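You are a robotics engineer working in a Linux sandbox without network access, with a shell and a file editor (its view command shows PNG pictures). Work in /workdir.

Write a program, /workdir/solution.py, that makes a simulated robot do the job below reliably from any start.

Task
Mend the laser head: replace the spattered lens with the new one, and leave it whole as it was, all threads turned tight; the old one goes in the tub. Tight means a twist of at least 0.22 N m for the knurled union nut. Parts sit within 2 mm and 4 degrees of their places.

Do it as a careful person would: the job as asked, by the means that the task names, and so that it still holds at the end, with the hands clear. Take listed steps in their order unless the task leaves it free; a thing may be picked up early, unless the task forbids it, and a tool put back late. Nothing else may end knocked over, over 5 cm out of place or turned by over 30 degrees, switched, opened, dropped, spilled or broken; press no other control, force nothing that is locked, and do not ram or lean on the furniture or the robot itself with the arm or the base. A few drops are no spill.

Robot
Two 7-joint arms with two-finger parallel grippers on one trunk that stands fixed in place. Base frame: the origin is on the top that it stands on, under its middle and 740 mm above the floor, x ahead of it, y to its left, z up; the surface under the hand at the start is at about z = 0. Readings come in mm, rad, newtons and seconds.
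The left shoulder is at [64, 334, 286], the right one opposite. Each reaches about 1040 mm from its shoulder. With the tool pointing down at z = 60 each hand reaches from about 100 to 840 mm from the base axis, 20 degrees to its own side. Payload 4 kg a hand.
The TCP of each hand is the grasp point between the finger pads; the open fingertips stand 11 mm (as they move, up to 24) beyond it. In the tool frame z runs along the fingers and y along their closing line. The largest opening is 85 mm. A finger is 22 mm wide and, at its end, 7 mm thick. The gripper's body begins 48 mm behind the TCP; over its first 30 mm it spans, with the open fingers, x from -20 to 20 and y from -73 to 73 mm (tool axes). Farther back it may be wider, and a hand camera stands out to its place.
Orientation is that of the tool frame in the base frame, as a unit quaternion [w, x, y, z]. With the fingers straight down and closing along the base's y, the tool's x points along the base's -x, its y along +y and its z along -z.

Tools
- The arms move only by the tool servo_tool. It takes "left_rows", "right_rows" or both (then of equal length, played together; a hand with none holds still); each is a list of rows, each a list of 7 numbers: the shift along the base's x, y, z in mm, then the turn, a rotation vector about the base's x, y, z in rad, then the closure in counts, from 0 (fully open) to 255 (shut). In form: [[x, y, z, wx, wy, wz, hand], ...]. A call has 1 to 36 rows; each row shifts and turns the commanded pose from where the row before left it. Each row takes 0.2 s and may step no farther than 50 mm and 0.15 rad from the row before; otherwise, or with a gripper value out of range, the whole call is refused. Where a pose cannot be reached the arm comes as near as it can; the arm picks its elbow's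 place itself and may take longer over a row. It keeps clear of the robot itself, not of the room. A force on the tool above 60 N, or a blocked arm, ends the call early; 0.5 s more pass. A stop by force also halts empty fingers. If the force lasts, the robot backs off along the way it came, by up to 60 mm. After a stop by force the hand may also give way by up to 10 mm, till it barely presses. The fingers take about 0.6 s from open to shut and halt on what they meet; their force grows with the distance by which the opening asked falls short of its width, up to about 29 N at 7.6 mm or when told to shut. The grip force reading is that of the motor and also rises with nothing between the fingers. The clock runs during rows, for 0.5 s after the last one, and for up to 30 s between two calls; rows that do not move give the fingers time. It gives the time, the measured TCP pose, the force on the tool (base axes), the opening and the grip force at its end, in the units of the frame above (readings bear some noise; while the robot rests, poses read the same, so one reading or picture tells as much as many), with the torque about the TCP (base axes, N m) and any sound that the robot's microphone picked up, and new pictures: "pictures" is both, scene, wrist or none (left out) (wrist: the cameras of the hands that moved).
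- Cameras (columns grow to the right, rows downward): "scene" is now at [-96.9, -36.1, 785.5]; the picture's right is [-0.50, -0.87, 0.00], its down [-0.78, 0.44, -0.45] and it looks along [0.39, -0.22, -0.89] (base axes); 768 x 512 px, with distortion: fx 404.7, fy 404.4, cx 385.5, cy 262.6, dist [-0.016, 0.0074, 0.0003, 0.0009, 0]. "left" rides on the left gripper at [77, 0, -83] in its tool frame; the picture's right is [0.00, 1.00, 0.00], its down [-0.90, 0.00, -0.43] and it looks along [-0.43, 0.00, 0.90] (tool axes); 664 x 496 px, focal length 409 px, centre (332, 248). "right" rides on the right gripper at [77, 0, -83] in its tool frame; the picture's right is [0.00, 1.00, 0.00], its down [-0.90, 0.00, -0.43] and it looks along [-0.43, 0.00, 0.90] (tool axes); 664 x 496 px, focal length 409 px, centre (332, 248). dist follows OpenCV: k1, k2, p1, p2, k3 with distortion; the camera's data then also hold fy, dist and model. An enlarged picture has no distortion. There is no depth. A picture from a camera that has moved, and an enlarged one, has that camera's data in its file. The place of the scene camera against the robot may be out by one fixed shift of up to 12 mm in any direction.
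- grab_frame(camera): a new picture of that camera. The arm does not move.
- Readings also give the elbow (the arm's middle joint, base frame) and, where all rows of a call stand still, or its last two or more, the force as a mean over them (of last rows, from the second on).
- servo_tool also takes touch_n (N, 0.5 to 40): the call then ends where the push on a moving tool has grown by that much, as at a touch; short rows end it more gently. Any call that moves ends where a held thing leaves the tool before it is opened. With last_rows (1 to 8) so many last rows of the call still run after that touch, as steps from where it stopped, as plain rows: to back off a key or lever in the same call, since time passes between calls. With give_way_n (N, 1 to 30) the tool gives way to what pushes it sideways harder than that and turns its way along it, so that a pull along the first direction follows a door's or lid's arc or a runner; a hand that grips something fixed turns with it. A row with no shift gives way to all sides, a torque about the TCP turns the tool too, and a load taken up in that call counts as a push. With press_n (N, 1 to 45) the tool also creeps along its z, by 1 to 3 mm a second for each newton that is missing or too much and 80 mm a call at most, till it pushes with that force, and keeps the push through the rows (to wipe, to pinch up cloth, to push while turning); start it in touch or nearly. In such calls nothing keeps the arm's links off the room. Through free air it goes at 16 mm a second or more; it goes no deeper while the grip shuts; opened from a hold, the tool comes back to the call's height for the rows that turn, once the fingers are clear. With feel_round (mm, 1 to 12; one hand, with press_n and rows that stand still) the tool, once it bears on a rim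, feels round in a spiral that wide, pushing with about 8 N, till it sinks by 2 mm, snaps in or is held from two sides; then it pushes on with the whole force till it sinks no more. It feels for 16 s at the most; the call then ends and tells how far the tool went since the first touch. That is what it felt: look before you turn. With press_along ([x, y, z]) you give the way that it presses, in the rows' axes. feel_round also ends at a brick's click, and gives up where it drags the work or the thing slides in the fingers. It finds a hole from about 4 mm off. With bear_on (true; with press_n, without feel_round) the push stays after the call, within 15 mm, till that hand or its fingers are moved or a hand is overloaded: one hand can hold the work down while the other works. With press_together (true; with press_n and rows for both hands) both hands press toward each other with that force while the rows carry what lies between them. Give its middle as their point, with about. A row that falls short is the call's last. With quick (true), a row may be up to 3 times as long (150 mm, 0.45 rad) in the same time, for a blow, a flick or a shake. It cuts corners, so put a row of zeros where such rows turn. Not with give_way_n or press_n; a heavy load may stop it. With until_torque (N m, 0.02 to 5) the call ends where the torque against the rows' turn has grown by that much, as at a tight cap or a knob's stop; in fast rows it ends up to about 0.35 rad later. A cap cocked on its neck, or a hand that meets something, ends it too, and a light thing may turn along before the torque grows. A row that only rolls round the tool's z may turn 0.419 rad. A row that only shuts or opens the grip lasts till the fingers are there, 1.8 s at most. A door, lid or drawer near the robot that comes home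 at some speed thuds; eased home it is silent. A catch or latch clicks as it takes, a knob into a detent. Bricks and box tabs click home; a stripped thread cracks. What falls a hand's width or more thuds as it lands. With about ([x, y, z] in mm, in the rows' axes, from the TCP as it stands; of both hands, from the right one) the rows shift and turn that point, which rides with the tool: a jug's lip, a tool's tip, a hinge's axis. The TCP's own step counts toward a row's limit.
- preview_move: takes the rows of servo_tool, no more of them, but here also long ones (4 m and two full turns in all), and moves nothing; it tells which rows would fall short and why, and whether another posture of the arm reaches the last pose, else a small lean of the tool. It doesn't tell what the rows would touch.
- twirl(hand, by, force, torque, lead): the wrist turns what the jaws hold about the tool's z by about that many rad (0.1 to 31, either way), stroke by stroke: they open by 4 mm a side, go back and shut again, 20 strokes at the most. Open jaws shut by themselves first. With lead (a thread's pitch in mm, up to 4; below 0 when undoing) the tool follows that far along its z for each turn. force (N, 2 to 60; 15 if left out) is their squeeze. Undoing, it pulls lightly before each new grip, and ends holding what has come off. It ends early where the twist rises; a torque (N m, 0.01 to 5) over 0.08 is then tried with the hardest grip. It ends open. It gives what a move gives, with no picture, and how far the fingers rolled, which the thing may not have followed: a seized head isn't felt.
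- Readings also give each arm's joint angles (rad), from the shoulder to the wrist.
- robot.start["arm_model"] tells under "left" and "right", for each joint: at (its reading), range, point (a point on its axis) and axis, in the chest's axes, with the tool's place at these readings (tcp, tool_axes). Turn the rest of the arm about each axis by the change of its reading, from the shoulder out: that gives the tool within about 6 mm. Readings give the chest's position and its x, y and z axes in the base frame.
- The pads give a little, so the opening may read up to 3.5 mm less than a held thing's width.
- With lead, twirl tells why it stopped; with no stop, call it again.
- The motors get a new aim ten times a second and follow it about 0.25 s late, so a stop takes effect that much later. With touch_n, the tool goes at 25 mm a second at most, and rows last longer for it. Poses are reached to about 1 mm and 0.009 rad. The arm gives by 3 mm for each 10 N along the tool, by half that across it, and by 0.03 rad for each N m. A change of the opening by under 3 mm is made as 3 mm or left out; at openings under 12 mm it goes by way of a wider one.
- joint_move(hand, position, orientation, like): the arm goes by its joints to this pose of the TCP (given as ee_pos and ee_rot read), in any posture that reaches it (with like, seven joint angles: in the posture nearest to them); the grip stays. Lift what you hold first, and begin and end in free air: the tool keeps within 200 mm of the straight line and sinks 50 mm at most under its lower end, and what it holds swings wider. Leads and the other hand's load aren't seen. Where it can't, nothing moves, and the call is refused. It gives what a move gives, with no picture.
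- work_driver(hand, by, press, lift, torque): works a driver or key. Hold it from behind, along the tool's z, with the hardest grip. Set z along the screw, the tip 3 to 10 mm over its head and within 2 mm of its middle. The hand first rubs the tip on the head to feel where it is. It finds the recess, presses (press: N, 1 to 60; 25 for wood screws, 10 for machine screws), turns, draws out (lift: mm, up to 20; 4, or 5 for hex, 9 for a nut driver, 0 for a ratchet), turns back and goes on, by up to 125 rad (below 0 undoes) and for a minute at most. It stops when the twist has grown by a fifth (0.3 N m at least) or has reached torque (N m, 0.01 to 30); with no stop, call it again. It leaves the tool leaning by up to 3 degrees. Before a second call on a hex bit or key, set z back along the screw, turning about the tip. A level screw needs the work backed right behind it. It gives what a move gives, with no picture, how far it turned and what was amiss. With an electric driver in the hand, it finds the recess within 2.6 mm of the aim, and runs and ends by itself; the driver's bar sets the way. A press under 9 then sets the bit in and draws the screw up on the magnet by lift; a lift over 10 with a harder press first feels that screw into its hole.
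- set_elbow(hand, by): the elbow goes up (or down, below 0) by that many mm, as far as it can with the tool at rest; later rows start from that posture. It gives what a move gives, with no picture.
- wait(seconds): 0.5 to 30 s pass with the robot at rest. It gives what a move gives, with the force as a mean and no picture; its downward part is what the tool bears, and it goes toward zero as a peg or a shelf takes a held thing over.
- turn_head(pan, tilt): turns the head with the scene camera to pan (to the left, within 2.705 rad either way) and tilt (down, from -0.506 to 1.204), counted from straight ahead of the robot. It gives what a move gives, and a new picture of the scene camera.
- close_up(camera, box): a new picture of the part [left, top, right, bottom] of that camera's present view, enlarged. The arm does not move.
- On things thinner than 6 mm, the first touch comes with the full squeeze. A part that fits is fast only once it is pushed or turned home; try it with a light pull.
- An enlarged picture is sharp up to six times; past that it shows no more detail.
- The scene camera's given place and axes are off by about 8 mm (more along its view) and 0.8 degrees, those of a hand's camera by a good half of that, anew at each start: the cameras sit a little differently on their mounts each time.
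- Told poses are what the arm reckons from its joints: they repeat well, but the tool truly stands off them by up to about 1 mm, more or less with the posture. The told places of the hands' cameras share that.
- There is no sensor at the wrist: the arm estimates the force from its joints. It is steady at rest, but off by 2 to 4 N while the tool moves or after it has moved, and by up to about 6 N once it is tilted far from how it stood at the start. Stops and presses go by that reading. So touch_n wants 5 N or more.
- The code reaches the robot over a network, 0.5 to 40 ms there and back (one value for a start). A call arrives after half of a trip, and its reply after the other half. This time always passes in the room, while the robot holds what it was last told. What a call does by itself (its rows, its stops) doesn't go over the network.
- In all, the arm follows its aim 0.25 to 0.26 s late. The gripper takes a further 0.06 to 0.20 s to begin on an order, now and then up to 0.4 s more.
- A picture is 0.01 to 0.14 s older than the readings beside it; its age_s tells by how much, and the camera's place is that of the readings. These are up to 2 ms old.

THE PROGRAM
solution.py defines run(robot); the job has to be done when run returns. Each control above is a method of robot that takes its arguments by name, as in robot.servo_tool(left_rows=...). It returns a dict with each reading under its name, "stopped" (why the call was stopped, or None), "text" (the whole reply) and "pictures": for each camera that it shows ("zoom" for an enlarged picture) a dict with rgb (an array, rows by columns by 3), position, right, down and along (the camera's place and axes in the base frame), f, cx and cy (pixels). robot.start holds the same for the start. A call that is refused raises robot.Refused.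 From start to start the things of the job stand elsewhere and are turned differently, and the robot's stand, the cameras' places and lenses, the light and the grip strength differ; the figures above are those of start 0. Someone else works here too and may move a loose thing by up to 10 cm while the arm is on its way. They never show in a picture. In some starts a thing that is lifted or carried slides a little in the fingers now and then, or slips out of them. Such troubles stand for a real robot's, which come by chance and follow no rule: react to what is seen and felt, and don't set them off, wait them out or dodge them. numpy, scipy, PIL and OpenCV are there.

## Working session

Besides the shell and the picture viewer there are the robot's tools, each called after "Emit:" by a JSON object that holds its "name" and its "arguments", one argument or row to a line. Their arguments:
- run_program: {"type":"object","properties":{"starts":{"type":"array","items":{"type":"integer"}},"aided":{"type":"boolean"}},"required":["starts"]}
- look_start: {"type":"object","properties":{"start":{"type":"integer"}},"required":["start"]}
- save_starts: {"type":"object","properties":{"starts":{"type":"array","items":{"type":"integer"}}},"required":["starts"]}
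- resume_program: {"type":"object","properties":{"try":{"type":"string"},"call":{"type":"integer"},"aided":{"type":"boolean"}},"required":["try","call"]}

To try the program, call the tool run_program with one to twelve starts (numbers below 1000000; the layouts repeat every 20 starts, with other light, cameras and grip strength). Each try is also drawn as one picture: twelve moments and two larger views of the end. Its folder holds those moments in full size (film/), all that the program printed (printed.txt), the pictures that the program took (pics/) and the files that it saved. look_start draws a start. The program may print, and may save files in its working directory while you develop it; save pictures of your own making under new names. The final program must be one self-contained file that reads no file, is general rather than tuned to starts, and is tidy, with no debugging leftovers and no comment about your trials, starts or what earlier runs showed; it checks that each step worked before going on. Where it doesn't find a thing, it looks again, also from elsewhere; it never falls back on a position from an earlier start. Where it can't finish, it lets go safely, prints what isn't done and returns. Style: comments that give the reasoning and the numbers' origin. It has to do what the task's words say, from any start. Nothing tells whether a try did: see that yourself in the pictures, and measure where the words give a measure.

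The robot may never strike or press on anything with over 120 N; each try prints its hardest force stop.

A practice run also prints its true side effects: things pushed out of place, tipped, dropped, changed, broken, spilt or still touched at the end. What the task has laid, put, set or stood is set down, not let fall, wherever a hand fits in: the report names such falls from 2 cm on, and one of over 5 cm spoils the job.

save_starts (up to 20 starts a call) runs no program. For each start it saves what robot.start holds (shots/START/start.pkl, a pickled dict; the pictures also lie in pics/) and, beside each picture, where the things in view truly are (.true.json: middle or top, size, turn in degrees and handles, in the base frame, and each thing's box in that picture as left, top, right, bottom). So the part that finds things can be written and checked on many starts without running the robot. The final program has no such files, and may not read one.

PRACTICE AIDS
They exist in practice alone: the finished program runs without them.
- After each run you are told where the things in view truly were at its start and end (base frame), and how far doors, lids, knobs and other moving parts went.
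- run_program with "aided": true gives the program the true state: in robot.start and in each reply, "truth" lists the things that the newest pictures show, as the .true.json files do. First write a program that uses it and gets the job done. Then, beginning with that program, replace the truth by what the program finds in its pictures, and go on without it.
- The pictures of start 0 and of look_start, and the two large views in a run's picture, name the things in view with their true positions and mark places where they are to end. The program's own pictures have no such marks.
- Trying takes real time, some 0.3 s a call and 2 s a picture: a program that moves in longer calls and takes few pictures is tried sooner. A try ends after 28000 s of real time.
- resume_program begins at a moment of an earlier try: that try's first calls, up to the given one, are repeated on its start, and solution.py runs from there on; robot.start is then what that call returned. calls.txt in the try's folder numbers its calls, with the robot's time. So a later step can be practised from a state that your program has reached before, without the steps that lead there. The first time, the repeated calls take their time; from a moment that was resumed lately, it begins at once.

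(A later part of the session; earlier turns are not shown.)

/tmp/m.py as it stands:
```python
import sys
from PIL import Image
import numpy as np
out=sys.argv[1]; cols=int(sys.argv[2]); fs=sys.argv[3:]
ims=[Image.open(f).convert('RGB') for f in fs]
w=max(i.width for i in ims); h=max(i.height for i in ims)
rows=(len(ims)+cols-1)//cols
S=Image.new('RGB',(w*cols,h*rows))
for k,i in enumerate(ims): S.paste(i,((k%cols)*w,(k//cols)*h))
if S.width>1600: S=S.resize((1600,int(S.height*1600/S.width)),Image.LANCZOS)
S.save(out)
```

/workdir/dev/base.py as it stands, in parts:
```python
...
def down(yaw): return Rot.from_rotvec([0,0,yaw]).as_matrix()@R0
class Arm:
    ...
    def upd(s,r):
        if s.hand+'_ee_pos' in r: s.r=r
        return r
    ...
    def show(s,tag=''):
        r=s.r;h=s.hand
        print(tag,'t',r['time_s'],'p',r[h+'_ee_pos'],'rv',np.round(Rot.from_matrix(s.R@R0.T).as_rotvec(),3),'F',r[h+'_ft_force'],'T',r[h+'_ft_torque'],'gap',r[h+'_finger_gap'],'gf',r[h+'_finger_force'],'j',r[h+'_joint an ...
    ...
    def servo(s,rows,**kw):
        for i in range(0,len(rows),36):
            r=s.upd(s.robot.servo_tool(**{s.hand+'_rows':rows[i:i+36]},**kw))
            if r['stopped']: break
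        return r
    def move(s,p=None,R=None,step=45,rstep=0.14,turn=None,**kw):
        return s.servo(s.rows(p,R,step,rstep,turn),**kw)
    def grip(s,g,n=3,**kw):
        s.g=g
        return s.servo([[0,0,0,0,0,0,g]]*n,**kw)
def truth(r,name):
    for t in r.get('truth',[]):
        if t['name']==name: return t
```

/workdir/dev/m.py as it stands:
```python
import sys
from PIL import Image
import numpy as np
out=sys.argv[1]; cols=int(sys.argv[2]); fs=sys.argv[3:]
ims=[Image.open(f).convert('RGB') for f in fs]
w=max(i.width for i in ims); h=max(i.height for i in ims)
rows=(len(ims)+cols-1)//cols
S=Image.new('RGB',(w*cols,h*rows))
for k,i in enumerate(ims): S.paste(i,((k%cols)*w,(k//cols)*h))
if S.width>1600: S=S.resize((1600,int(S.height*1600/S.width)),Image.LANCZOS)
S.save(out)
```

```bash
cd /workdir && cat $(ls -d runs/* | tail -1)/printed.txt
```

```text
L t 2.7 p [351.0, 298.8, 420.0] rv [0. 0. 0.] F [-1.6, 0.9, 1.6] T [0.0, -0.18, -0.1] gap 85.1 gf 0.0 j [0.435, -0.061, 0.305, 1.553, 0.019, 1.646, 3.014] stop None
above t 10.8 p [274.5, -100.5, 231.6] rv [-0.005  0.003  2.403] F [1.4, -0.9, 1.9] T [0.09, 0.24, -0.16] gap 85.1 gf 0.0 j [2.009, 0.325, 1.511, 2.037, -0.361, 1.11, -1.075] stop None
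above t 11.8 p [274.7, -99.7, 159.2] rv [0.008 0.003 2.401] F [-2.1, -0.1, 1.3] T [0.15, -0.22, -0.01] gap 85.1 gf 0.2 j [1.761, 0.443, 1.271, 2.166, -0.545, 0.922, -0.904] stop None
at t 12.9 p [274.5, -100.9, 146.5] rv [-0.003  0.005  2.401] F [0.1, -1.0, 1.2] T [0.15, 0.21, 0.03] gap 85.1 gf 0.2 j [1.738, 0.463, 1.239, 2.194, -0.578, 0.876, -0.88] stop None
grip t 15.5 p [274.9, -100.4, 146.7] rv [-0.003 -0.003  2.401] F [2.2, -1.6, -0.9] T [0.07, 0.29, -0.12] gap 51.3 gf 29.0 j [1.737, 0.461, 1.239, 2.194, -0.579, 0.873, -0.88] stop None
    T knurled union nut [275.0, -100.0, 114.0] -90.0 0 [96.0, 131.0]
    T welding nozzle [275.0, -100.0, 150.0] -90.0 0 [108.0, 192.0]
    T new lens [458.0, -84.0, 8.0] 133.0 0 [0.0, 15.0]
twirl t 32.2 p [275.0, -100.7, 147.1] rv [ 0.008 -0.002 -0.891] F [-0.6, -1.1, 0.2] T [0.13, 0.06, -0.04] gap 63.9 gf 0.0 j [0.714, 0.257, -0.119, 2.168, 0.045, 0.71, 1.389] stop None
['time_s: 32.2', 'fingers rolled: -3.002', 'strokes: 3']
    T knurled union nut [275.0, -100.0, 115.0] 84.0 0 [97.0, 132.0]
    T welding nozzle [275.0, -100.0, 150.0] -90.0 0 [108.0, 192.0]
    T new lens [458.0, -84.0, 8.0] 133.0 0 [0.0, 15.0]
twirl t 51.1 p [273.9, -99.8, 148.2] rv [ 0.004 -0.008  0.012] F [1.6, -0.4, -0.3] T [0.18, 0.4, -0.2] gap 63.9 gf 0.0 j [-0.049, 0.538, -1.199, 2.145, 0.667, 0.895, 1.606] stop None
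['time_s: 51.1', 'fingers rolled: -3.002', 'strokes: 3']
    T knurled union nut [275.0, -100.0, 115.0] -104.0 0 [98.0, 133.0]
    T welding nozzle [275.0, -100.0, 150.0] -90.0 0 [108.0, 192.0]
    T new lens [458.0, -84.0, 8.0] 133.0 0 [0.0, 15.0]
twirl t 69.0 p [274.3, -99.4, 149.4] rv [ 0.008 -0.004  0.923] F [-1.6, -0.9, -0.2] T [0.3, -0.23, -0.01] gap 63.9 gf 0.0 j [-0.127, 0.742, -1.452, 2.138, 0.86, 1.08, 2.288] stop None
['time_s: 69.0', 'fingers rolled: -3.002', 'strokes: 3']
    T knurled union nut [275.0, -100.0, 116.0] 67.0 0 [98.0, 133.0]
    T welding nozzle [275.0, -100.0, 150.0] -90.0 0 [108.0, 192.0]
    T new lens [458.0, -84.0, 8.0] 133.0 0 [0.0, 15.0]
twirl t 86.4 p [273.9, -100.1, 150.1] rv [ 0.002 -0.009  1.835] F [-0.8, -1.3, 1.1] T [0.17, -0.09, -0.11] gap 63.9 gf 0.0 j [-0.117, 0.955, -1.655, 2.138, 1.005, 1.309, 3.002] stop None
['time_s: 86.4', 'fingers rolled: -3.002', 'strokes: 2']
    T knurled union nut [275.0, -100.0, 117.0] -120.0 0 [99.0, 134.0]
    T welding nozzle [275.0, -100.0, 150.0] -90.0 0 [108.0, 192.0]
    T new lens [458.0, -84.0, 8.0] 133.0 0 [0.0, 15.0]
twirl t 111.2 p [273.9, -99.9, 151.3] rv [ 0.011 -0.002  1.7  ] F [-0.7, -1.1, 0.8] T [0.22, 0.06, -0.02] gap 63.9 gf 0.1 j [-0.129, 0.906, -1.611, 2.131, 0.967, 1.257, 2.922] stop None
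['time_s: 111.2', 'fingers rolled: -3.002', 'strokes: 3']
    T knurled union nut [275.0, -100.0, 117.0] 52.0 0 [100.0, 135.0]
    T welding nozzle [275.0, -100.0, 150.0] -90.0 0 [108.0, 192.0]
    T new lens [458.0, -84.0, 8.0] 133.0 0 [0.0, 15.0]
twirl t 135.6 p [274.2, -100.2, 151.9] rv [0.018 0.007 1.559] F [-0.3, 0.1, 0.7] T [-0.02, -0.01, -0.05] gap 63.9 gf 0.1 j [-0.136, 0.876, -1.581, 2.124, 0.937, 1.223, 2.822] stop None
['time_s: 135.6', 'fingers rolled: -3.002', 'strokes: 3']
    T knurled union nut [275.0, -100.0, 118.0] -137.0 0 [101.0, 136.0]
    T welding nozzle [275.0, -100.0, 150.0] -90.0 0 [108.0, 192.0]
    T new lens [458.0, -84.0, 8.0] 133.0 0 [0.0, 15.0]
twirl t 160.6 p [274.2, -100.0, 153.1] rv [0.013 0.013 1.426] F [0.0, -1.5, -0.3] T [0.23, -0.15, -0.19] gap 63.9 gf 0.1 j [-0.134, 0.881, -1.587, 2.119, 0.934, 1.236, 2.688] stop None
['time_s: 160.6', 'fingers rolled: -3.002', 'strokes: 3']
    T knurled union nut [275.0, -100.0, 119.0] 36.0 0 [101.0, 136.0]
    T welding nozzle [275.0, -100.0, 150.0] -90.0 0 [108.0, 192.0]
    T new lens [458.0, -84.0, 8.0] 133.0 0 [0.0, 15.0]
twirl t 185.2 p [274.2, -99.9, 153.3] rv [0.009 0.017 1.281] F [-0.5, 0.1, 0.0] T [0.13, 0.03, -0.04] gap 63.9 gf 0.1 j [-0.126, 0.888, -1.59, 2.112, 0.935, 1.251, 2.538] stop None
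['time_s: 185.2', 'fingers rolled: -3.002', 'strokes: 3']
    T knurled union nut [275.0, -100.0, 120.0] -152.0 0 [102.0, 137.0]
    T welding nozzle [275.0, -100.0, 150.0] -90.0 0 [108.0, 192.0]
    T new lens [458.0, -84.0, 8.0] 133.0 0 [0.0, 15.0]
time_s: 185.2
left_ee_pos: [350.9, 298.9, 420.0]
left_ee_rot: [0.0, 0.0, 1.0, 0.0]
left_ft_force: [-1.5, 0.7, 1.6]
left_mean force: [-1.57, 0.65, 1.55]
left_ft_torque: [0.03, -0.15, -0.11]
left_finger_gap: 85.1
left_finger_force: 0.2
left_joint angles: [0.433, -0.061, 0.305, 1.553, 0.019, 1.646, 3.016]
left_elbow: [40.9, 345.2, 706.2]
right_ee_pos: [274.2, -99.9, 153.3]
right_ee_rot: [-0.008, -0.598, 0.802, 0.004]
right_ft_force: [-0.5, 0.1, 0.0]
right_mean force: [-0.45, -0.14, 0.05]
right_ft_torque: [0.13, 0.03, -0.04]
right_finger_gap: 63.9
right_finger_force: 0.1
right_joint angles: [-0.126, 0.888, -1.59, 2.112, 0.935, 1.251, 2.538]
right_elbow: [378.2, -381.9, 555.9]
chest position: [-0.1, -0.2, 285.8]
chest axes: [[1.0, 0.0, 0.0], [0.0, 1.0, 0.0], [0.0, 0.0, 1.0]]
head pan, tilt: [-0.518, 1.107]
fingers rolled: -3.002
strokes: 3
```

```bash
cd /workdir && tail -5 runs/004_start0/calls.txt | cut -c1-200; cat >> dev/base.py <<'EOF'
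def tr(r,names=('knurled union nut','welding nozzle','spattered lens','new lens')):
    for n in names:
        t=truth(r,n)
        if t: print('    T',n,t['centre'],t['yaw'],t['tilt'],t['foot_top_z'])
def extra(r): print('   ',[l for l in r['text'].split('\n') if not l.startswith(('left_','right_','chest','head','time_s'))])
EOF
cat > dev/e3.py <<'EOF'
def run(robot):
    A=Arm(robot,'right'); A.upd(robot.wait(seconds=0.5))
    for k in range(8):
        r=A.upd(robot.twirl(hand='right',by=-3.0,force=30,lead=-1.5)); A.show('twirl'); extra(r); tr(r,('knurled union nut',))
        r=robot.grab_frame(camera='right'); tr(r,('knurled union nut',))
        if A.r['right_finger_gap']<55: break
    A.g=255
    r=A.move(A.p+[0,0,30],step=5,pictures='wrist'); A.show('up'); tr(r)
    r=A.move(A.p+[0,0,80],step=10,pictures='both'); A.show('up'); tr(r)
    r=A.move(A.p+[0,0,40],step=10,pictures='both'); A.show('up'); tr(r)
    print(r['truth'])
EOF
cat dev/base.py dev/e3.py > solution.py
```

```text
18 135.6 s grab_frame
19 160.6 s twirl
20 160.6 s grab_frame
21 185.2 s twirl
22 185.3 s grab_frame
```

Emit:
{"name": "resume_program", "arguments": {
  "try": "004_start0",
  "call": 21,
  "aided": true
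}}

```text
start 0: the program ran to its end; ended at 238 s after 8 calls; force stops 0; side effects: head nozzle is still touched; picture: runs/005_start0/film.png
truly, at the start (base frame, mm): new lens middle [458.0, -84.0, 8.0], turned 133.0 degrees; welding nozzle middle [275.0, -100.0, 150.0], turned -90.0 degrees; knurled union nut middle [275.0, -100.0, 114.0], turned -90.0 degrees; used tub top [275.0, -285.0, 4.0], turned -90.0 degrees; tub middle [275.0, -285.0, 16.0], turned -90.0 degrees; laser head leaflet middle [618.0, -176.0, 133.0], turned -92.0 degrees
truly, at the end (base frame, mm): new lens middle [458.0, -84.0, 8.0], turned 133.0 degrees; welding nozzle middle [276.0, -101.0, 300.0], turned -92.0 degrees; knurled union nut middle [275.0, -100.0, 263.0], turned 0.0 degrees; spattered lens middle [275.0, -100.0, 107.0], turned -89.0 degrees; used tub top [275.0, -285.0, 4.0], turned -90.0 degrees; optics pad middle [270.0, 70.0, 3.0], turned -90.0 degrees; tub middle [275.0, -285.0, 16.0], turned -90.0 degrees; laser head leaflet middle [618.0, -176.0, 133.0], turned -92.0 degrees
kes: 1', 'stopped: the grip shut on nothing']
    T knurled union nut [275.0, -100.0, 120.0] 0.0 0 [102.0, 137.0]
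    T knurled union nut [275.0, -100.0, 120.0] 0.0 0 [102.0, 137.0]
up t 234.5 p [275.3, -99.5, 190.4] rv [0.    0.009 1.415] F [-0.1, -0.1, -3.9] T [-0.06, -0.05, -0.18] gap 21.6 gf 28.9 j [-0.15, 0.887, -1.712, 2.053, 0.89, 1.377, 2.676] stop None
    T knurled union nut [276.0, -100.0, 143.0] 0.0 0 [126.0, 161.0]
    T welding nozzle [276.0, -101.0, 180.0] -92.0 0 [138.0, 222.0]
    T new lens [458.0, -84.0, 8.0] 133.0 0 [0.0, 15.0]
up t 236.6 p [274.9, -100.2, 271.2] rv [0.    0.009 1.415] F [0.0, -0.2, -0.8] T [0.05, 0.01, -0.13] gap 21.6 gf 28.9 j [-0.208, 0.799, -1.855, 1.885, 0.75, 1.553, 2.773] stop None
    T knurled union nut [275.0, -100.0, 224.0] 0.0 0 [206.0, 241.0]
    T welding nozzle [275.0, -101.0, 260.0] -92.0 0 [218.0, 302.0]
    T spattered lens [275.0, -100.0, 107.0] -89.0 0 [99.0, 114.0]
    T new lens [458.0, -84.0, 8.0] 133.0 0 [0.0, 15.0]
up t 237.9 p [275.2, -100.0, 310.8] rv [-0.002  0.011  1.415] F [0.2, -0.7, -2.6] T [0.12, 0.01, -0.14] gap 21.6 gf 28.8 j [-0.22, 0.761, -1.908, 1.785, 0.703, 1.646, 2.813] stop None
    T knurled union nut [275.0, -100.0, 263.0] 0.0 0 [246.0, 281.0]
    T welding nozzle [276.0, -101.0, 300.0] -92.0 0 [258.0, 342.0]
    T spattered lens [275.0, -100.0, 107.0] -89.0 0 [99.0, 114.0]
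    T new lens [458.0, -84.0, 8.0] 133.0 0 [0.0, 15.0]
[{'name': 'new lens', 'centre': [458.0, -84.0, 8.0], 'size': [36.0, 36.0, 15.0], 'yaw': 133.0, 'tilt': 0, 'foot_top_z': [0.0, 15.0]}, {'name': 'welding nozzle', 'centre': [276.0, -101.0, 300.0], 'size': [36.0, 36.0, 84.0], 'yaw': -92.0, 'tilt': 0, 'foot_top_z': [258.0, 342.0]}, {'name': 'knurled union nut', 'centre': [275.0, -100.0, 263.0], 'size': [54.0, 54.0, 35.0], 'yaw': 0.0, 'tilt': 0, 'foot_top_z': [246.0, 281.0]}, {'name': 'spattered lens', 'centre': [275.0, -100.0, 107.0], 'size': [36.0, 36.0, 15.0], 'yaw': -89.0, 'tilt': 0, 'foot_top_z': [99.0, 114.0]}, {'name': 'used tub', 'top': [275.0, -285.0, 4.0], 'size': [99.0, 89.0], 'yaw': -90.0}, {'name': 'optics pad', 'centre': [270.0, 70.0, 3.0], 'size': [80.0, 80.0, 6.0], 'yaw': -90.0, 'tilt': 0, 'foot_top_z': [0.0, 6.0]}, {'name': 'tub', 'centre': [275.0, -285.0, 16.0], 'size': [105.0, 95.0, 32.0], 'yaw': -90.0, 'tilt': 0, 'foot_top_z': [0.0, 32.0]}, {'name': 'laser head leaflet', 'centre': [618.0, -176.0, 133.0], 'size': [420.0, 193.0, 265.0], 'yaw': -92.0, 'tilt': 0, 'foot_top_z': [0.0, 265.0]}]
```

```bash
cd /workdir && cat $(ls -d runs/* | tail -1)/printed.txt | head -30; ls $(ls -d runs/* | tail -1)/pics/*.png
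```

```text
twirl t 216.5 p [274.3, -99.4, 154.6] rv [0.002 0.021 1.136] F [-1.3, 0.4, 1.1] T [0.12, -0.19, 0.0] gap 64.4 gf 0.1 j [-0.12, 0.881, -1.585, 2.107, 0.929, 1.253, 2.398] stop None
    ['fingers rolled: -3.002', 'strokes: 3']
    T knurled union nut [275.0, -100.0, 120.0] 0.0 0 [102.0, 137.0]
    T knurled union nut [275.0, -100.0, 120.0] 0.0 0 [102.0, 137.0]
twirl t 232.7 p [275.1, -99.4, 161.0] rv [0.002 0.011 1.415] F [-1.3, 0.9, 0.3] T [0.18, -0.16, -0.13] gap 21.6 gf 28.4 j [-0.124, 0.923, -1.649, 2.103, 0.955, 1.318, 2.632] stop the grip shut on nothing
    ['fingers rolled: -0.192', 'strokes: 1', 'stopped: the grip shut on nothing']
    T knurled union nut [275.0, -100.0, 120.0] 0.0 0 [102.0, 137.0]
    T knurled union nut [275.0, -100.0, 120.0] 0.0 0 [102.0, 137.0]
up t 234.5 p [275.3, -99.5, 190.4] rv [0.    0.009 1.415] F [-0.1, -0.1, -3.9] T [-0.06, -0.05, -0.18] gap 21.6 gf 28.9 j [-0.15, 0.887, -1.712, 2.053, 0.89, 1.377, 2.676] stop None
    T knurled union nut [276.0, -100.0, 143.0] 0.0 0 [126.0, 161.0]
    T welding nozzle [276.0, -101.0, 180.0] -92.0 0 [138.0, 222.0]
    T new lens [458.0, -84.0, 8.0] 133.0 0 [0.0, 15.0]
up t 236.6 p [274.9, -100.2, 271.2] rv [0.    0.009 1.415] F [0.0, -0.2, -0.8] T [0.05, 0.01, -0.13] gap 21.6 gf 28.9 j [-0.208, 0.799, -1.855, 1.885, 0.75, 1.553, 2.773] stop None
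    T knurled union nut [275.0, -100.0, 224.0] 0.0 0 [206.0, 241.0]
    T welding nozzle [275.0, -101.0, 260.0] -92.0 0 [218.0, 302.0]
    T spattered lens [275.0, -100.0, 107.0] -89.0 0 [99.0, 114.0]
    T new lens [458.0, -84.0, 8.0] 133.0 0 [0.0, 15.0]
up t 237.9 p [275.2, -100.0, 310.8] rv [-0.002  0.011  1.415] F [0.2, -0.7, -2.6] T [0.12, 0.01, -0.14] gap 21.6 gf 28.8 j [-0.22, 0.761, -1.908, 1.785, 0.703, 1.646, 2.813] stop None
    T knurled union nut [275.0, -100.0, 263.0] 0.0 0 [246.0, 281.0]
    T welding nozzle [276.0, -101.0, 300.0] -92.0 0 [258.0, 342.0]
    T spattered lens [275.0, -100.0, 107.0] -89.0 0 [99.0, 114.0]
    T new lens [458.0, -84.0, 8.0] 133.0 0 [0.0, 15.0]
[{'name': 'new lens', 'centre': [458.0, -84.0, 8.0], 'size': [36.0, 36.0, 15.0], 'yaw': 133.0, 'tilt': 0, 'foot_top_z': [0.0, 15.0]}, {'name': 'welding nozzle', 'centre': [276.0, -101.0, 300.0], 'size': [36.0, 36.0, 84.0], 'yaw': -92.0, 'tilt': 0, 'foot_top_z': [258.0, 342.0]}, {'name': 'knurled union nut', 'centre': [275.0, -100.0, 263.0], 'size': [54.0, 54.0, 35.0], 'yaw': 0.0, 'tilt': 0, 'foot_top_z': [246.0, 281.0]}, {'name': 'spattered lens', 'centre': [275.0, -100.0, 107.0], 'size': [36.0, 36.0, 15.0], 'yaw': -89.0, 'tilt': 0, 'foot_top_z': [99.0, 114.0]}, {'name': 'used tub', 'top': [275.0, -285.0, 4.0], 'size': [99.0, 89.0], 'yaw': -90.0}, {'name': 'optics pad', 'centre': [270.0, 70.0, 3.0], 'size': [80.0, 80.0, 6.0], 'yaw': -90.0, 'tilt': 0, 'foot_top_z': [0.0, 6.0]}, {'name': 'tub', 'centre': [275.0, -285.0, 16.0], 'size': [105.0, 95.0, 32.0], 'yaw': -90.0, 'tilt': 0, 'foot_top_z': [0.0, 32.0]}, {'name': 'laser head leaflet', 'centre': [618.0, -176.0, 133.0], 'size': [420.0, 193.0, 265.0], 'yaw': -92.0, 'tilt': 0, 'foot_top_z': [0.0, 265.0]}]
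runs/005_start0/pics/036_right.png
runs/005_start0/pics/039_right.png
runs/005_start0/pics/040_right.png
runs/005_start0/pics/041_right.png
runs/005_start0/pics/041_scene.png
runs/005_start0/pics/042_right.png
runs/005_start0/pics/042_scene.png
```

```bash
cd /workdir && P=runs/005_start0/pics; python3 dev/m.py /tmp/a.png 2 $P/036_right.png $P/040_right.png $P/041_right.png $P/042_right.png; cat runs/005_start0/calls.txt | tail -10
```

```text
20 160.6 s grab_frame
21 185.2 s twirl
22 186.3 s wait
23 216.5 s twirl
24 216.5 s grab_frame
25 232.7 s twirl
26 232.7 s grab_frame
27 234.5 s servo_tool
28 236.6 s servo_tool
29 237.9 s servo_tool
```

View /tmp/a.png

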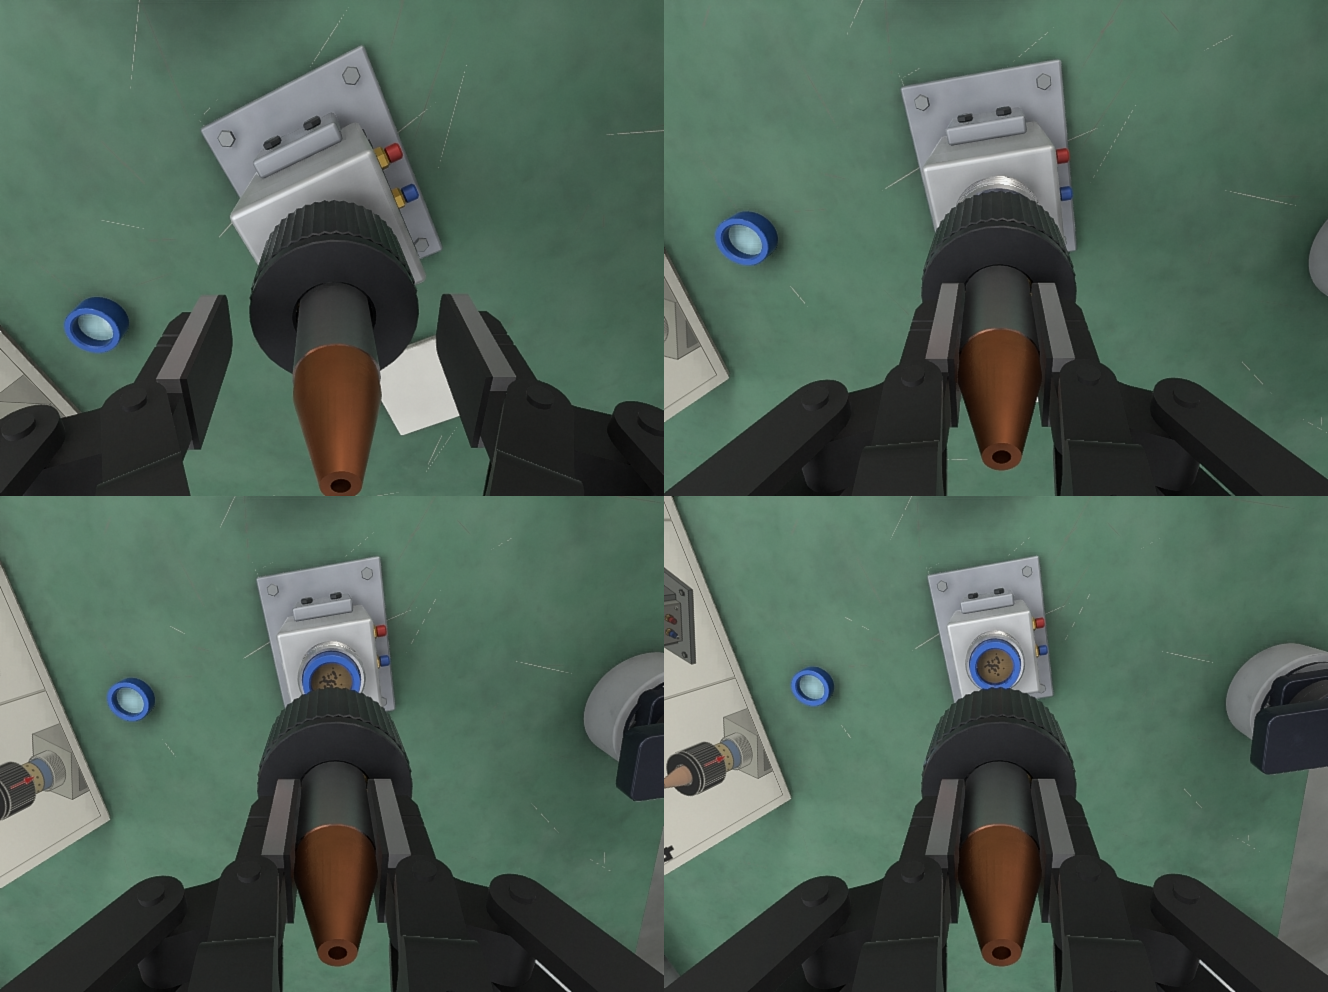

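```bash
cd /workdir && cat >> dev/base.py <<'EOF'
def proj(pic,P):
    d=np.asarray(P,float)-pic['position']; z=d@pic['along']
    return np.stack([pic['cx']+pic['f']*(d@pic['right'])/z, pic['cy']+pic['f']*(d@pic['down'])/z],-1)
def camof(A):
    R=A.R
    return dict(position=A.p+R@[77,0,-83],right=R@[0,1,0],down=R@[-0.903,0,-0.43],along=R@[-0.43,0,0.903],f=409,cx=332,cy=248)
def zoom(A,P,rad):
    c=camof(A); u=proj(c,P); h=rad*409/((np.asarray(P)-c['position'])@c['along']); w=h*664/496
    box=[max(0,u[0]-w),max(0,u[1]-h),min(664,u[0]+w),min(496,u[1]+h)]
    return A.robot.close_up(camera=A.hand,box=[int(b) for b in box])
def roll(A,a,dz=0,rate=0.41,**kw):
    n=int(np.ceil(abs(a)/rate))
    ax=-A.R[:,2]
    return A.servo([[0,0,dz/n,*map(float,ax*a/n),A.g]]*n,**kw)
EOF
cat > dev/e4.py <<'EOF'
import time
def run(robot):
    H=np.array([275.,-100,0])
    A=Arm(robot,'right'); r=A.upd(robot.wait(seconds=0.5)); 
    t0=time.time()
    A.g=60
    A.move([275,-100,149],down(1.28)); A.show('a')
    r=roll(A,-5.0); A.show('back'); extra(r); print(time.time()-t0)
    A.grip(255,1); A.show('grip'); print(time.time()-t0)
    r=roll(A,2.0,dz=0.5); A.show('roll'); tr(r,('knurled union nut',)); print(time.time()-t0)
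    r=roll(A,3.0,dz=0.75,pictures='wrist'); A.show('roll'); tr(r,('knurled union nut',)); print(time.time()-t0)
    r=A.move(A.p+[0,0,6],step=2,pictures='wrist'); A.show('pull'); tr(r)
    r=A.move(A.p+[0,0,-6],step=2); A.show('back')
    A.grip(40,1); A.show('open')
    A.move([275,-100,166],down(1.4)); A.show('b')
    A.grip(255,1); A.show('grip')
    r=A.move([275,-100,220],step=20); A.show('up')
    r=A.move([275,-100,290]); A.show('up')
    r=A.move([390,-280,290]); A.show('over')
    r=A.move([390,-280,90],pictures='wrist'); A.show('over'); tr(r)
    r=A.move([390,-280,40],step=5,touch_n=6,pictures='wrist'); A.show('down'); tr(r); print(time.time()-t0)
    A.grip(40,1); 
    r=A.move([390,-280,120],pictures='wrist'); A.show('left it'); tr(r)
    r=A.move([390,-280,220]); 
    r=A.move([275,-100,190]); 
    r=A.move([275,-100,150],pictures='wrist'); tr(r)
    zoom(A,[275,-100,105],35)
    print(time.time()-t0)
    A.grip(100,1); A.show('pre')
    r=A.move([275,-100,129],step=5,touch_n=6); A.show('at lens')
    r=A.grip(255,1,pictures='wrist'); A.show('grip'); tr(r)
    r=A.move([275,-100,170],step=10,pictures='wrist'); A.show('up'); tr(r)
    r=A.move([275+20,-100+60,190],step=30,pictures='wrist'); A.show('up'); tr(r)
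    zoom(A,[275,-100,100],35)
    print(time.time()-t0)
EOF
cat dev/base.py dev/e4.py > solution.py
```

```text
(no output)
```

Emit:
{"name": "resume_program", "arguments": {
  "try": "004_start0",
  "call": 21,
  "aided": true
}}

```text
start 0: the program ran to its end; ended at 221 s after 28 calls; force stops 2, the hardest at 60 N; side effects: union nut is still touched; picture: runs/006_start0/film.png
truly, at the start (base frame, mm): new lens middle [458.0, -84.0, 8.0], turned 133.0 degrees; welding nozzle middle [275.0, -100.0, 150.0], turned -90.0 degrees; knurled union nut middle [275.0, -100.0, 114.0], turned -90.0 degrees; used tub top [275.0, -285.0, 4.0], turned -90.0 degrees; tub middle [275.0, -285.0, 16.0], turned -90.0 degrees; laser head leaflet middle [618.0, -176.0, 133.0], turned -92.0 degrees
truly, at the end (base frame, mm): new lens middle [458.0, -84.0, 8.0], turned 133.0 degrees; welding nozzle middle [288.0, -61.0, 144.0], turned -82.0 degrees; knurled union nut middle [293.0, -47.0, 154.0], turned 128.0 degrees; spattered lens middle [277.0, -93.0, 117.0], turned -85.0 degrees; used tub top [275.0, -285.0, 4.0], turned -90.0 degrees; optics pad middle [270.0, 70.0, 3.0], turned -90.0 degrees; tub middle [275.0, -285.0, 16.0], turned -90.0 degrees; laser head leaflet middle [618.0, -176.0, 133.0], turned -92.0 degrees
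, 1.1] T [0.18, -0.1, -0.21] gap 0.0 gf 23.4 j [-0.661, 1.412, -1.621, 2.178, 1.396, 1.522, 3.028] stop None
    T knurled union nut [275.0, -100.0, 120.0] 131.0 0 [102.0, 137.0]
    T new lens [458.0, -84.0, 8.0] 133.0 0 [0.0, 15.0]
68.0302791595459
left it t 212.0 p [389.8, -280.5, 120.1] rv [0.011 0.009 1.402] F [-0.2, -0.8, 0.4] T [0.19, 0.11, -0.12] gap 71.5 gf 0.1 j [-0.672, 1.314, -1.826, 2.107, 1.206, 1.651, 3.06] stop None
    T knurled union nut [275.0, -100.0, 120.0] 131.0 0 [102.0, 137.0]
    T new lens [458.0, -84.0, 8.0] 133.0 0 [0.0, 15.0]
    T knurled union nut [275.0, -100.0, 120.0] 131.0 0 [102.0, 137.0]
    T welding nozzle [275.0, -100.0, 150.0] -87.0 0 [108.0, 192.0]
    T new lens [458.0, -84.0, 8.0] 133.0 0 [0.0, 15.0]
85.09589147567749
pre t 216.6 p [274.6, -99.5, 151.1] rv [0.013 0.017 1.402] F [-1.2, -0.9, 3.6] T [0.05, 0.03, 0.07] gap 52.4 gf 1.7 j [-0.082, 1.119, -1.784, 2.115, 1.059, 1.499, 2.478] stop None
at lens t 217.6 p [274.4, -99.8, 151.9] rv [0.009 0.015 1.402] F [-2.6, 0.0, 3.2] T [-0.13, -0.05, -0.07] gap 52.0 gf 0.5 j [-0.08, 1.114, -1.784, 2.117, 1.058, 1.497, 2.475] stop stopped in row 2 (right hand): the force on the tool changed by as much as was asked; the commanded pose now lies on the row's line, as far along as the tool got
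grip t 218.5 p [274.2, -99.7, 152.3] rv [0.009 0.011 1.402] F [-4.1, 0.8, 4.4] T [0.05, 0.0, -0.11] gap 51.5 gf 25.9 j [-0.08, 1.112, -1.784, 2.121, 1.059, 1.496, 2.473] stop None
    T knurled union nut [275.0, -100.0, 120.0] 131.0 0 [102.0, 137.0]
    T welding nozzle [275.0, -100.0, 150.0] -87.0 0 [108.0, 192.0]
    T new lens [458.0, -84.0, 8.0] 133.0 0 [0.0, 15.0]
up t 219.4 p [276.6, -100.5, 168.9] rv [0.009 0.015 1.402] F [-1.5, 0.8, -1.8] T [-0.14, -0.08, -0.15] gap 50.8 gf 23.3 j [-0.094, 1.089, -1.815, 2.087, 1.021, 1.524, 2.503] stop None
    T knurled union nut [277.0, -100.0, 134.0] 126.0 0 [116.0, 151.0]
    T welding nozzle [276.0, -100.0, 150.0] -87.0 1 [108.0, 192.0]
    T new lens [458.0, -84.0, 8.0] 133.0 0 [0.0, 15.0]
up t 220.5 p [294.1, -39.7, 189.5] rv [0.011 0.013 1.402] F [-1.4, -0.4, -0.7] T [0.09, -0.18, -0.05] gap 50.4 gf 22.6 j [0.044, 1.072, -1.752, 1.887, 1.028, 1.567, 2.566] stop None
    T knurled union nut [293.0, -47.0, 154.0] 128.0 25 [122.0, 187.0]
    T welding nozzle [288.0, -61.0, 144.0] -82.0 51 [100.0, 188.0]
    T spattered lens [277.0, -93.0, 117.0] -85.0 51 [95.0, 139.0]
    T new lens [458.0, -84.0, 8.0] 133.0 0 [0.0, 15.0]
108.13484573364258
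```

```bash
cd /workdir && cat $(ls -d runs/* | tail -1)/printed.txt | sed 's/ j \[.*\]//' | head -80; ls $(ls -d runs/* | tail -1)/pics/*.png
```

```text
a t 187.0 p [275.3, -100.8, 149.1] rv [0.004 0.    1.283] F [-0.5, 0.1, 1.2] T [-0.06, -0.06, -0.06] gap 63.9 gf 0.0 stop None
back t 191.3 p [275.6, -100.3, 149.1] rv [ 0.    -0.005  2.566] F [0.3, -0.6, 1.6] T [0.12, 0.05, -0.01] gap 63.9 gf 0.0 stop None
    ["right joints allow a turn about the tool's z of: [3.142, -4.363]"]
9.699613809585571
grip t 192.9 p [274.9, -100.5, 149.3] rv [ 0.    -0.005  2.564] F [-0.1, -0.5, 0.3] T [0.06, 0.04, -0.09] gap 53.6 gf 28.5 stop None
13.351231575012207
roll t 194.8 p [274.9, -100.0, 149.6] rv [ 0.005 -0.    -1.708] F [-3.1, 1.7, 1.4] T [0.09, 0.05, -0.11] gap 53.1 gf 27.5 stop None
    T knurled union nut [275.0, -100.0, 121.0] -40.0 0 [103.0, 138.0]
21.142502784729004
roll t 197.5 p [276.1, -99.8, 151.0] rv [ 0.    -0.004  1.283] F [-0.9, -0.3, -0.1] T [0.2, 0.03, -0.17] gap 52.9 gf 27.5 stop None
    T knurled union nut [277.0, -101.0, 122.0] 129.0 2 [103.0, 141.0]
31.148476123809814
pull t 198.7 p [275.6, -100.6, 156.0] rv [ 0.002 -0.002  1.283] F [-0.8, -0.1, -0.7] T [0.14, 0.04, -0.15] gap 52.9 gf 27.7 stop None
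    T knurled union nut [277.0, -101.0, 127.0] 129.0 2 [108.0, 145.0]
    T welding nozzle [276.0, -100.0, 150.0] -90.0 0 [108.0, 192.0]
    T new lens [458.0, -84.0, 8.0] 133.0 0 [0.0, 15.0]
back t 199.8 p [275.8, -99.8, 150.4] rv [ 0.004 -0.004  1.284] F [-0.5, -0.6, 0.2] T [0.38, 0.07, -0.15] gap 52.9 gf 27.0 stop None
open t 200.7 p [275.8, -99.8, 150.3] rv [ 0.004 -0.004  1.284] F [-0.2, 0.0, 1.7] T [0.07, -0.05, -0.02] gap 71.5 gf 0.1 stop None
b t 201.4 p [274.3, -100.4, 166.6] rv [0.002 0.004 1.402] F [-0.2, -1.1, -1.3] T [0.3, 0.17, -0.1] gap 71.5 gf 0.0 stop None
grip t 202.6 p [274.4, -100.2, 166.3] rv [-0.002  0.002  1.402] F [0.3, -1.0, 0.9] T [0.2, 0.23, -0.22] gap 21.6 gf 28.7 stop None
up t 203.7 p [274.4, -101.9, 185.4] rv [0.007 0.017 1.402] F [-0.1, -0.9, -1.0] T [0.13, -0.09, -0.13] gap 21.6 gf 28.7 stop stopped in row 3 (right hand): the force on the tool passed its limit at 60 N (the readings are from after the stop); the commanded pose is now the measured one
up t 204.5 p [273.9, -102.7, 186.4] rv [0.007 0.015 1.402] F [-0.2, 0.8, -0.2] T [0.03, -0.02, -0.14] gap 21.6 gf 29.1 stop stopped in row 2 (right hand): the force on the tool passed its limit at 60 N (the readings are from after the stop); the commanded pose is now the measured one
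over t 205.5 p [323.7, -178.6, 232.0] rv [0.013 0.013 1.402] F [-0.1, 0.3, -0.9] T [0.1, 0.15, 0.01] gap 0.0 gf 24.0 stop stopped in row 3 (right hand): the held thing left the tool; the commanded pose is now the measured one
over t 207.2 p [390.3, -279.8, 89.7] rv [0.013 0.013 1.402] F [0.4, 0.2, 0.2] T [-0.16, 0.13, -0.09] gap 0.0 gf 23.4 stop None
    T knurled union nut [275.0, -100.0, 120.0] 131.0 0 [102.0, 137.0]
    T new lens [458.0, -84.0, 8.0] 133.0 0 [0.0, 15.0]
down t 209.7 p [390.6, -280.1, 39.8] rv [0.011 0.013 1.402] F [-0.7, 0.6, 1.1] T [0.18, -0.1, -0.21] gap 0.0 gf 23.4 stop None
    T knurled union nut [275.0, -100.0, 120.0] 131.0 0 [102.0, 137.0]
    T new lens [458.0, -84.0, 8.0] 133.0 0 [0.0, 15.0]
68.0302791595459
left it t 212.0 p [389.8, -280.5, 120.1] rv [0.011 0.009 1.402] F [-0.2, -0.8, 0.4] T [0.19, 0.11, -0.12] gap 71.5 gf 0.1 stop None
    T knurled union nut [275.0, -100.0, 120.0] 131.0 0 [102.0, 137.0]
    T new lens [458.0, -84.0, 8.0] 133.0 0 [0.0, 15.0]
    T knurled union nut [275.0, -100.0, 120.0] 131.0 0 [102.0, 137.0]
    T welding nozzle [275.0, -100.0, 150.0] -87.0 0 [108.0, 192.0]
    T new lens [458.0, -84.0, 8.0] 133.0 0 [0.0, 15.0]
85.09589147567749
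pre t 216.6 p [274.6, -99.5, 151.1] rv [0.013 0.017 1.402] F [-1.2, -0.9, 3.6] T [0.05, 0.03, 0.07] gap 52.4 gf 1.7 stop None
at lens t 217.6 p [274.4, -99.8, 151.9] rv [0.009 0.015 1.402] F [-2.6, 0.0, 3.2] T [-0.13, -0.05, -0.07] gap 52.0 gf 0.5 stop stopped in row 2 (right hand): the force on the tool changed by as much as was asked; the commanded pose now lies on the row's line, as far along as the tool got
grip t 218.5 p [274.2, -99.7, 152.3] rv [0.009 0.011 1.402] F [-4.1, 0.8, 4.4] T [0.05, 0.0, -0.11] gap 51.5 gf 25.9 stop None
    T knurled union nut [275.0, -100.0, 120.0] 131.0 0 [102.0, 137.0]
    T welding nozzle [275.0, -100.0, 150.0] -87.0 0 [108.0, 192.0]
    T new lens [458.0, -84.0, 8.0] 133.0 0 [0.0, 15.0]
up t 219.4 p [276.6, -100.5, 168.9] rv [0.009 0.015 1.402] F [-1.5, 0.8, -1.8] T [-0.14, -0.08, -0.15] gap 50.8 gf 23.3 stop None
    T knurled union nut [277.0, -100.0, 134.0] 126.0 0 [116.0, 151.0]
    T welding nozzle [276.0, -100.0, 150.0] -87.0 1 [108.0, 192.0]
    T new lens [458.0, -84.0, 8.0] 133.0 0 [0.0, 15.0]
up t 220.5 p [294.1, -39.7, 189.5] rv [0.011 0.013 1.402] F [-1.4, -0.4, -0.7] T [0.09, -0.18, -0.05] gap 50.4 gf 22.6 stop None
    T knurled union nut [293.0, -47.0, 154.0] 128.0 25 [122.0, 187.0]
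    T welding nozzle [288.0, -61.0, 144.0] -82.0 51 [100.0, 188.0]
    T spattered lens [277.0, -93.0, 117.0] -85.0 51 [95.0, 139.0]
    T new lens [458.0, -84.0, 8.0] 133.0 0 [0.0, 15.0]
108.13484573364258
runs/006_start0/pics/039_right.png
runs/006_start0/pics/041_right.png
runs/006_start0/pics/049_right.png
runs/006_start0/pics/050_right.png
runs/006_start0/pics/053_right.png
runs/006_start0/pics/056_right.png
runs/006_start0/pics/057_zoom.png
runs/006_start0/pics/060_right.png
runs/006_start0/pics/061_right.png
runs/006_start0/pics/062_right.png
runs/006_start0/pics/063_zoom.png
```

```bash
cd /workdir && cat > dev/base.py <<'EOF'
import numpy as np, cv2, json, pickle, time
from scipy.spatial.transform import Rotation as Rot

def Rq(q): return Rot.from_quat([q[1],q[2],q[3],q[0]]).as_matrix()
def qR(R):
    q=Rot.from_matrix(R).as_quat(); return [float(q[3]),float(q[0]),float(q[1]),float(q[2])]
R0=np.diag([-1.,1,-1])
def down(yaw): return Rot.from_rotvec([0,0,yaw]).as_matrix()@R0
LOG=[]
class Arm:
    def __init__(s,robot,hand,r=None):
        s.robot=robot; s.hand=hand; s.r=r or robot.start; s.g=0
        s.cp=s.p; s.cR=s.R
    def upd(s,r):
        if s.hand+'_ee_pos' in r: s.r=r
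        return r
    @property
    def p(s): return np.array(s.r[s.hand+'_ee_pos'],float)
    @property
    def R(s): return Rq(s.r[s.hand+'_ee_rot'])
    def show(s,tag='',j=False):
        r=s.r;h=s.hand
        print(tag,'t',r['time_s'],'p',r[h+'_ee_pos'],'e',np.round(s.p-s.cp,1),'er',np.round(1000*Rot.from_matrix(s.R@s.cR.T).as_rotvec()).astype(int),'F',r[h+'_ft_force'],'T',r[h+'_ft_torque'],'gap',r[h+'_finger_gap'],'gf',r[h+'_finger_force'],'j7',r[h+'_joint angles'] if j else r[h+'_joint angles'][6],r[h+'_elbow'] if j else '',(r['stopped'] or '')[:150])
    def rows(s,p=None,R=None,step=45,rstep=0.14,turn=None):
        d=np.zeros(3) if p is None else np.array(p,float)-s.cp
        w=np.zeros(3) if R is None else Rot.from_matrix(R@s.cR.T).as_rotvec()
        if turn is not None: w=np.array(turn,float)
        n=max(1,int(np.ceil(max(np.linalg.norm(d)/step,np.linalg.norm(w)/rstep))))
        return [[*map(float,d/n),*map(float,w/n),s.g] for _ in range(n)]
    def servo(s,rows,**kw):
        for i in range(0,len(rows),36):
            part=rows[i:i+36]
            r=s.upd(s.robot.servo_tool(**{s.hand+'_rows':part},**kw))
            a=s.cp.copy()
            for row in part:
                s.cp=s.cp+row[:3]; s.cR=Rot.from_rotvec(row[3:6]).as_matrix()@s.cR
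            if r['stopped']:
                d=s.cp-a
                if 'line' in r['stopped'] and np.linalg.norm(d)>0.1 and 'torque' not in r['stopped']:
                    d/=np.linalg.norm(d); s.cp=a+d*((s.p-a)@d)
                else: s.cp=s.p; s.cR=s.R
                break
        return r
    def move(s,p=None,R=None,step=45,rstep=0.14,turn=None,**kw):
        return s.servo(s.rows(p,R,step,rstep,turn),**kw)
    def grip(s,g,n=1,**kw):
        s.g=g
        return s.servo([[0,0,0,0,0,0,g]]*n,**kw)
    def pic(s,tag):
        r=s.robot.grab_frame(camera=s.hand); s.keep(tag,r,s.hand); return r
    def keep(s,tag,r,cam):
        LOG.append(dict(tag=tag,pic=r['pictures'][cam],p=s.p,R=s.R,gap=s.r[s.hand+'_finger_gap'],truth=r.get('truth'),hand=s.hand))
        pickle.dump(LOG,open('log.pkl','wb'))
def truth(r,name):
    for t in r.get('truth',[]):
        if t['name']==name: return t
def tr(r,names=('knurled union nut','welding nozzle','spattered lens','new lens')):
    print('    T',' | '.join('%s %s yaw %s tilt %s %s'%(n[:9],t['centre'],t['yaw'],t['tilt'],t['foot_top_z']) for n in names for t in [truth(r,n)] if t))
def extra(r): print('   ',[l for l in r['text'].split('\n') if not l.startswith(('left_','right_','chest','head','time_s'))])
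def proj(pic,P):
    d=np.asarray(P,float)-pic['position']; z=d@pic['along']
    return np.stack([pic['cx']+pic['f']*(d@pic['right'])/z, pic['cy']+pic['f']*(d@pic['down'])/z],-1)
def camof(A):
    R=A.R
    return dict(position=A.p+R@[77,0,-83],right=R@[0,1,0],down=R@[-0.903,0,-0.43],along=R@[-0.43,0,0.903],f=409,cx=332,cy=248)
def zoom(A,P,rad,tag='zoom'):
    c=camof(A); u=proj(c,P); h=rad*409/((np.asarray(P)-c['position'])@c['along']); w=h*664/496
    box=[max(0,u[0]-w),max(0,u[1]-h),min(664,u[0]+w),min(496,u[1]+h)]
    r=A.robot.close_up(camera=A.hand,box=[int(b) for b in box]); A.keep(tag,r,'zoom'); return r
def roll(A,a,dz=0,rate=0.41,**kw):
    n=int(np.ceil(abs(a)/rate))
    ax=-A.cR[:,2]
    return A.servo([[0,0,dz/n,*map(float,ax*a/n),A.g]]*n,**kw)
EOF
cat > dev/e5.py <<'EOF'
def run(robot):
    t0=time.time(); print('start',t0)
    H=np.array(truth(robot.start,'welding nozzle')['centre']); N=np.array(truth(robot.start,'new lens')['centre'])
    side=1 if N[1]>0 else -1
    A=Arm(robot,'left' if side>0 else 'right'); B=Arm(robot,'right' if side>0 else 'left')
    B.move([380,-side*400,430]); B.show('B',True)
    A.move([H[0],H[1],330],down(0)); A.show('A',True); A.pic('high')
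    for k,yaw in enumerate((1.0,2.57,4.14,5.7)):
        roll(A,-side*(1.57 if k else 1.0))
        A.move([H[0],H[1],220],down(-side*yaw)); A.show('yaw %.2f'%yaw,True); A.pic('cal')
    roll(A,side*2.57)
    A.move([H[0],H[1],175],down(-side*3.14)); A.show('low',True); A.pic('cal')
    for d in ([.3,0,0],[.3,0,0],[.3,0,0],[.3,0,0],[-.3,0,0],[-.3,0,0],[-.3,0,0],[0,.5,0],[0,.5,0],[0,-.5,0],[0,0,0],[0,0,0],[0,0,-5],[0,0,-5],[0,0,5],[0,0,5]):
        A.move(A.cp+d); A.show(str(d))
    print('end',time.time(),time.time()-t0)
EOF
cat dev/base.py dev/e5.py > solution.py
python3 - <<'EOF'
import pickle,numpy as np
st=pickle.load(open('/workdir/shots/0/start.pkl','rb')); c=st['pictures']['scene']
def bp(u,v,z):
    d=c['along']+c['right']*(u-c['cx'])/c['f']+c['down']*(v-c['cy'])/c['f']
    return c['position']+d*(z-c['position'][2])/d[2]
for u,v,z in((220,210,0),(381,145,0),(145,70,265),(349,8,265),(285,268,6),(307,302,6),(359,273,6),(336,238,6)): print(bp(u,v,z).round())
print({k:v for k,v in st['pictures']['left'].items() if k!='rgb'})
for s in range(0,20,3):
    st=pickle.load(open(f'/workdir/shots/{s}/start.pkl','rb'))
    from scipy.spatial.transform import Rotation as Rot
    for h in ('left','right'):
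        c=st['pictures'][h]; q=st[h+'_ee_rot']; R=Rot.from_quat(q[1:]+q[:1]).as_matrix()
        print(s,h,(R.T@(c['position']-st[h+'_ee_pos'])).round(1),(R.T@c['along']).round(4),(R.T@c['right']).round(4),c['f'],c['cx'],c['cy'],c['rgb'].shape)
EOF
```

```text
[554.  35.   0.]
[ 541. -387.    0.]
[708.  27. 265.]
[ 687. -395.  265.]
[338. -37.   6.]
[244. -45.   6.]
[ 249. -169.    6.]
[ 350. -165.    6.]
{'position': array([299.1,  10.3, 541.6]), 'right': array([ 1.e-04,  1.e+00, -4.e-04]), 'down': array([9.028e-01, 1.000e-04, 4.302e-01]), 'along': array([ 4.302e-01, -4.000e-04, -9.028e-01]), 'f': 409.0, 'cx': 332.0, 'cy': 248.0, 'age_s': 0.034}
0 left [ 76.8   1.3 -82.9] [-4.302e-01 -4.000e-04  9.028e-01] [-1.e-04  1.e+00  4.e-04] 409.0 332.0 248.0 (496, 664, 3)
0 right [ 75.7  -0.2 -82.5] [-4.297e-01  9.000e-04  9.030e-01] [ 4.e-04  1.e+00 -8.e-04] 409.0 332.0 248.0 (496, 664, 3)
3 left [ 77.8   0.3 -82.9] [-4.296e-01 -6.000e-04  9.030e-01] [-0.0013  1.      0.    ] 409.0 332.0 248.0 (496, 664, 3)
3 right [ 76.5   0.7 -82.4] [-4.302e-01 -3.000e-04  9.027e-01] [-1.1e-03  1.0e+00 -3.0e-04] 409.0 332.0 248.0 (496, 664, 3)
6 left [ 75.4   0.5 -83.1] [-4.305e-01 -6.000e-04  9.026e-01] [-1.e-03  1.e+00  1.e-04] 409.0 332.0 248.0 (496, 664, 3)
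6 right [ 77.1  -0.7 -82.1] [-0.4307 -0.0017  0.9025] [-0.0012  1.      0.0013] 409.0 332.0 248.0 (496, 664, 3)
9 left [ 75.7  -0.2 -83. ] [-0.4295 -0.001   0.9031] [-8.e-04  1.e+00  7.e-04] 409.0 332.0 248.0 (496, 664, 3)
9 right [ 77.3  -0.9 -82.7] [-4.292e-01 -2.000e-04  9.032e-01] [-1.3e-03  1.0e+00 -5.0e-04] 409.0 332.0 248.0 (496, 664, 3)
12 left [ 75.8   0.6 -82.9] [-0.4322  0.      0.9018] [3.e-04 1.e+00 0.e+00] 409.0 332.0 248.0 (496, 664, 3)
12 right [ 76.5  -0.7 -82.5] [-4.305e-01 -5.000e-04  9.026e-01] [6.e-04 1.e+00 9.e-04] 409.0 332.0 248.0 (496, 664, 3)
15 left [ 77.5   0.8 -82.9] [-0.431   0.0016  0.9024] [-1.0e-04  1.0e+00 -1.8e-03] 409.0 332.0 248.0 (496, 664, 3)
15 right [ 76.1   0.3 -82.5] [-4.303e-01  4.000e-04  9.027e-01] [ 3.e-04  1.e+00 -2.e-04] 409.0 332.0 248.0 (496, 664, 3)
18 left [ 76.7  -1.  -82.8] [-4.301e-01  5.000e-04  9.028e-01] [1.1e-03 1.0e+00 1.0e-04] 409.0 332.0 248.0 (496, 664, 3)
18 right [ 77.6  -0.1 -82.7] [-4.305e-01  7.000e-04  9.027e-01] [ 1.e-04  1.e+00 -8.e-04] 409.0 332.0 248.0 (496, 664, 3)
```

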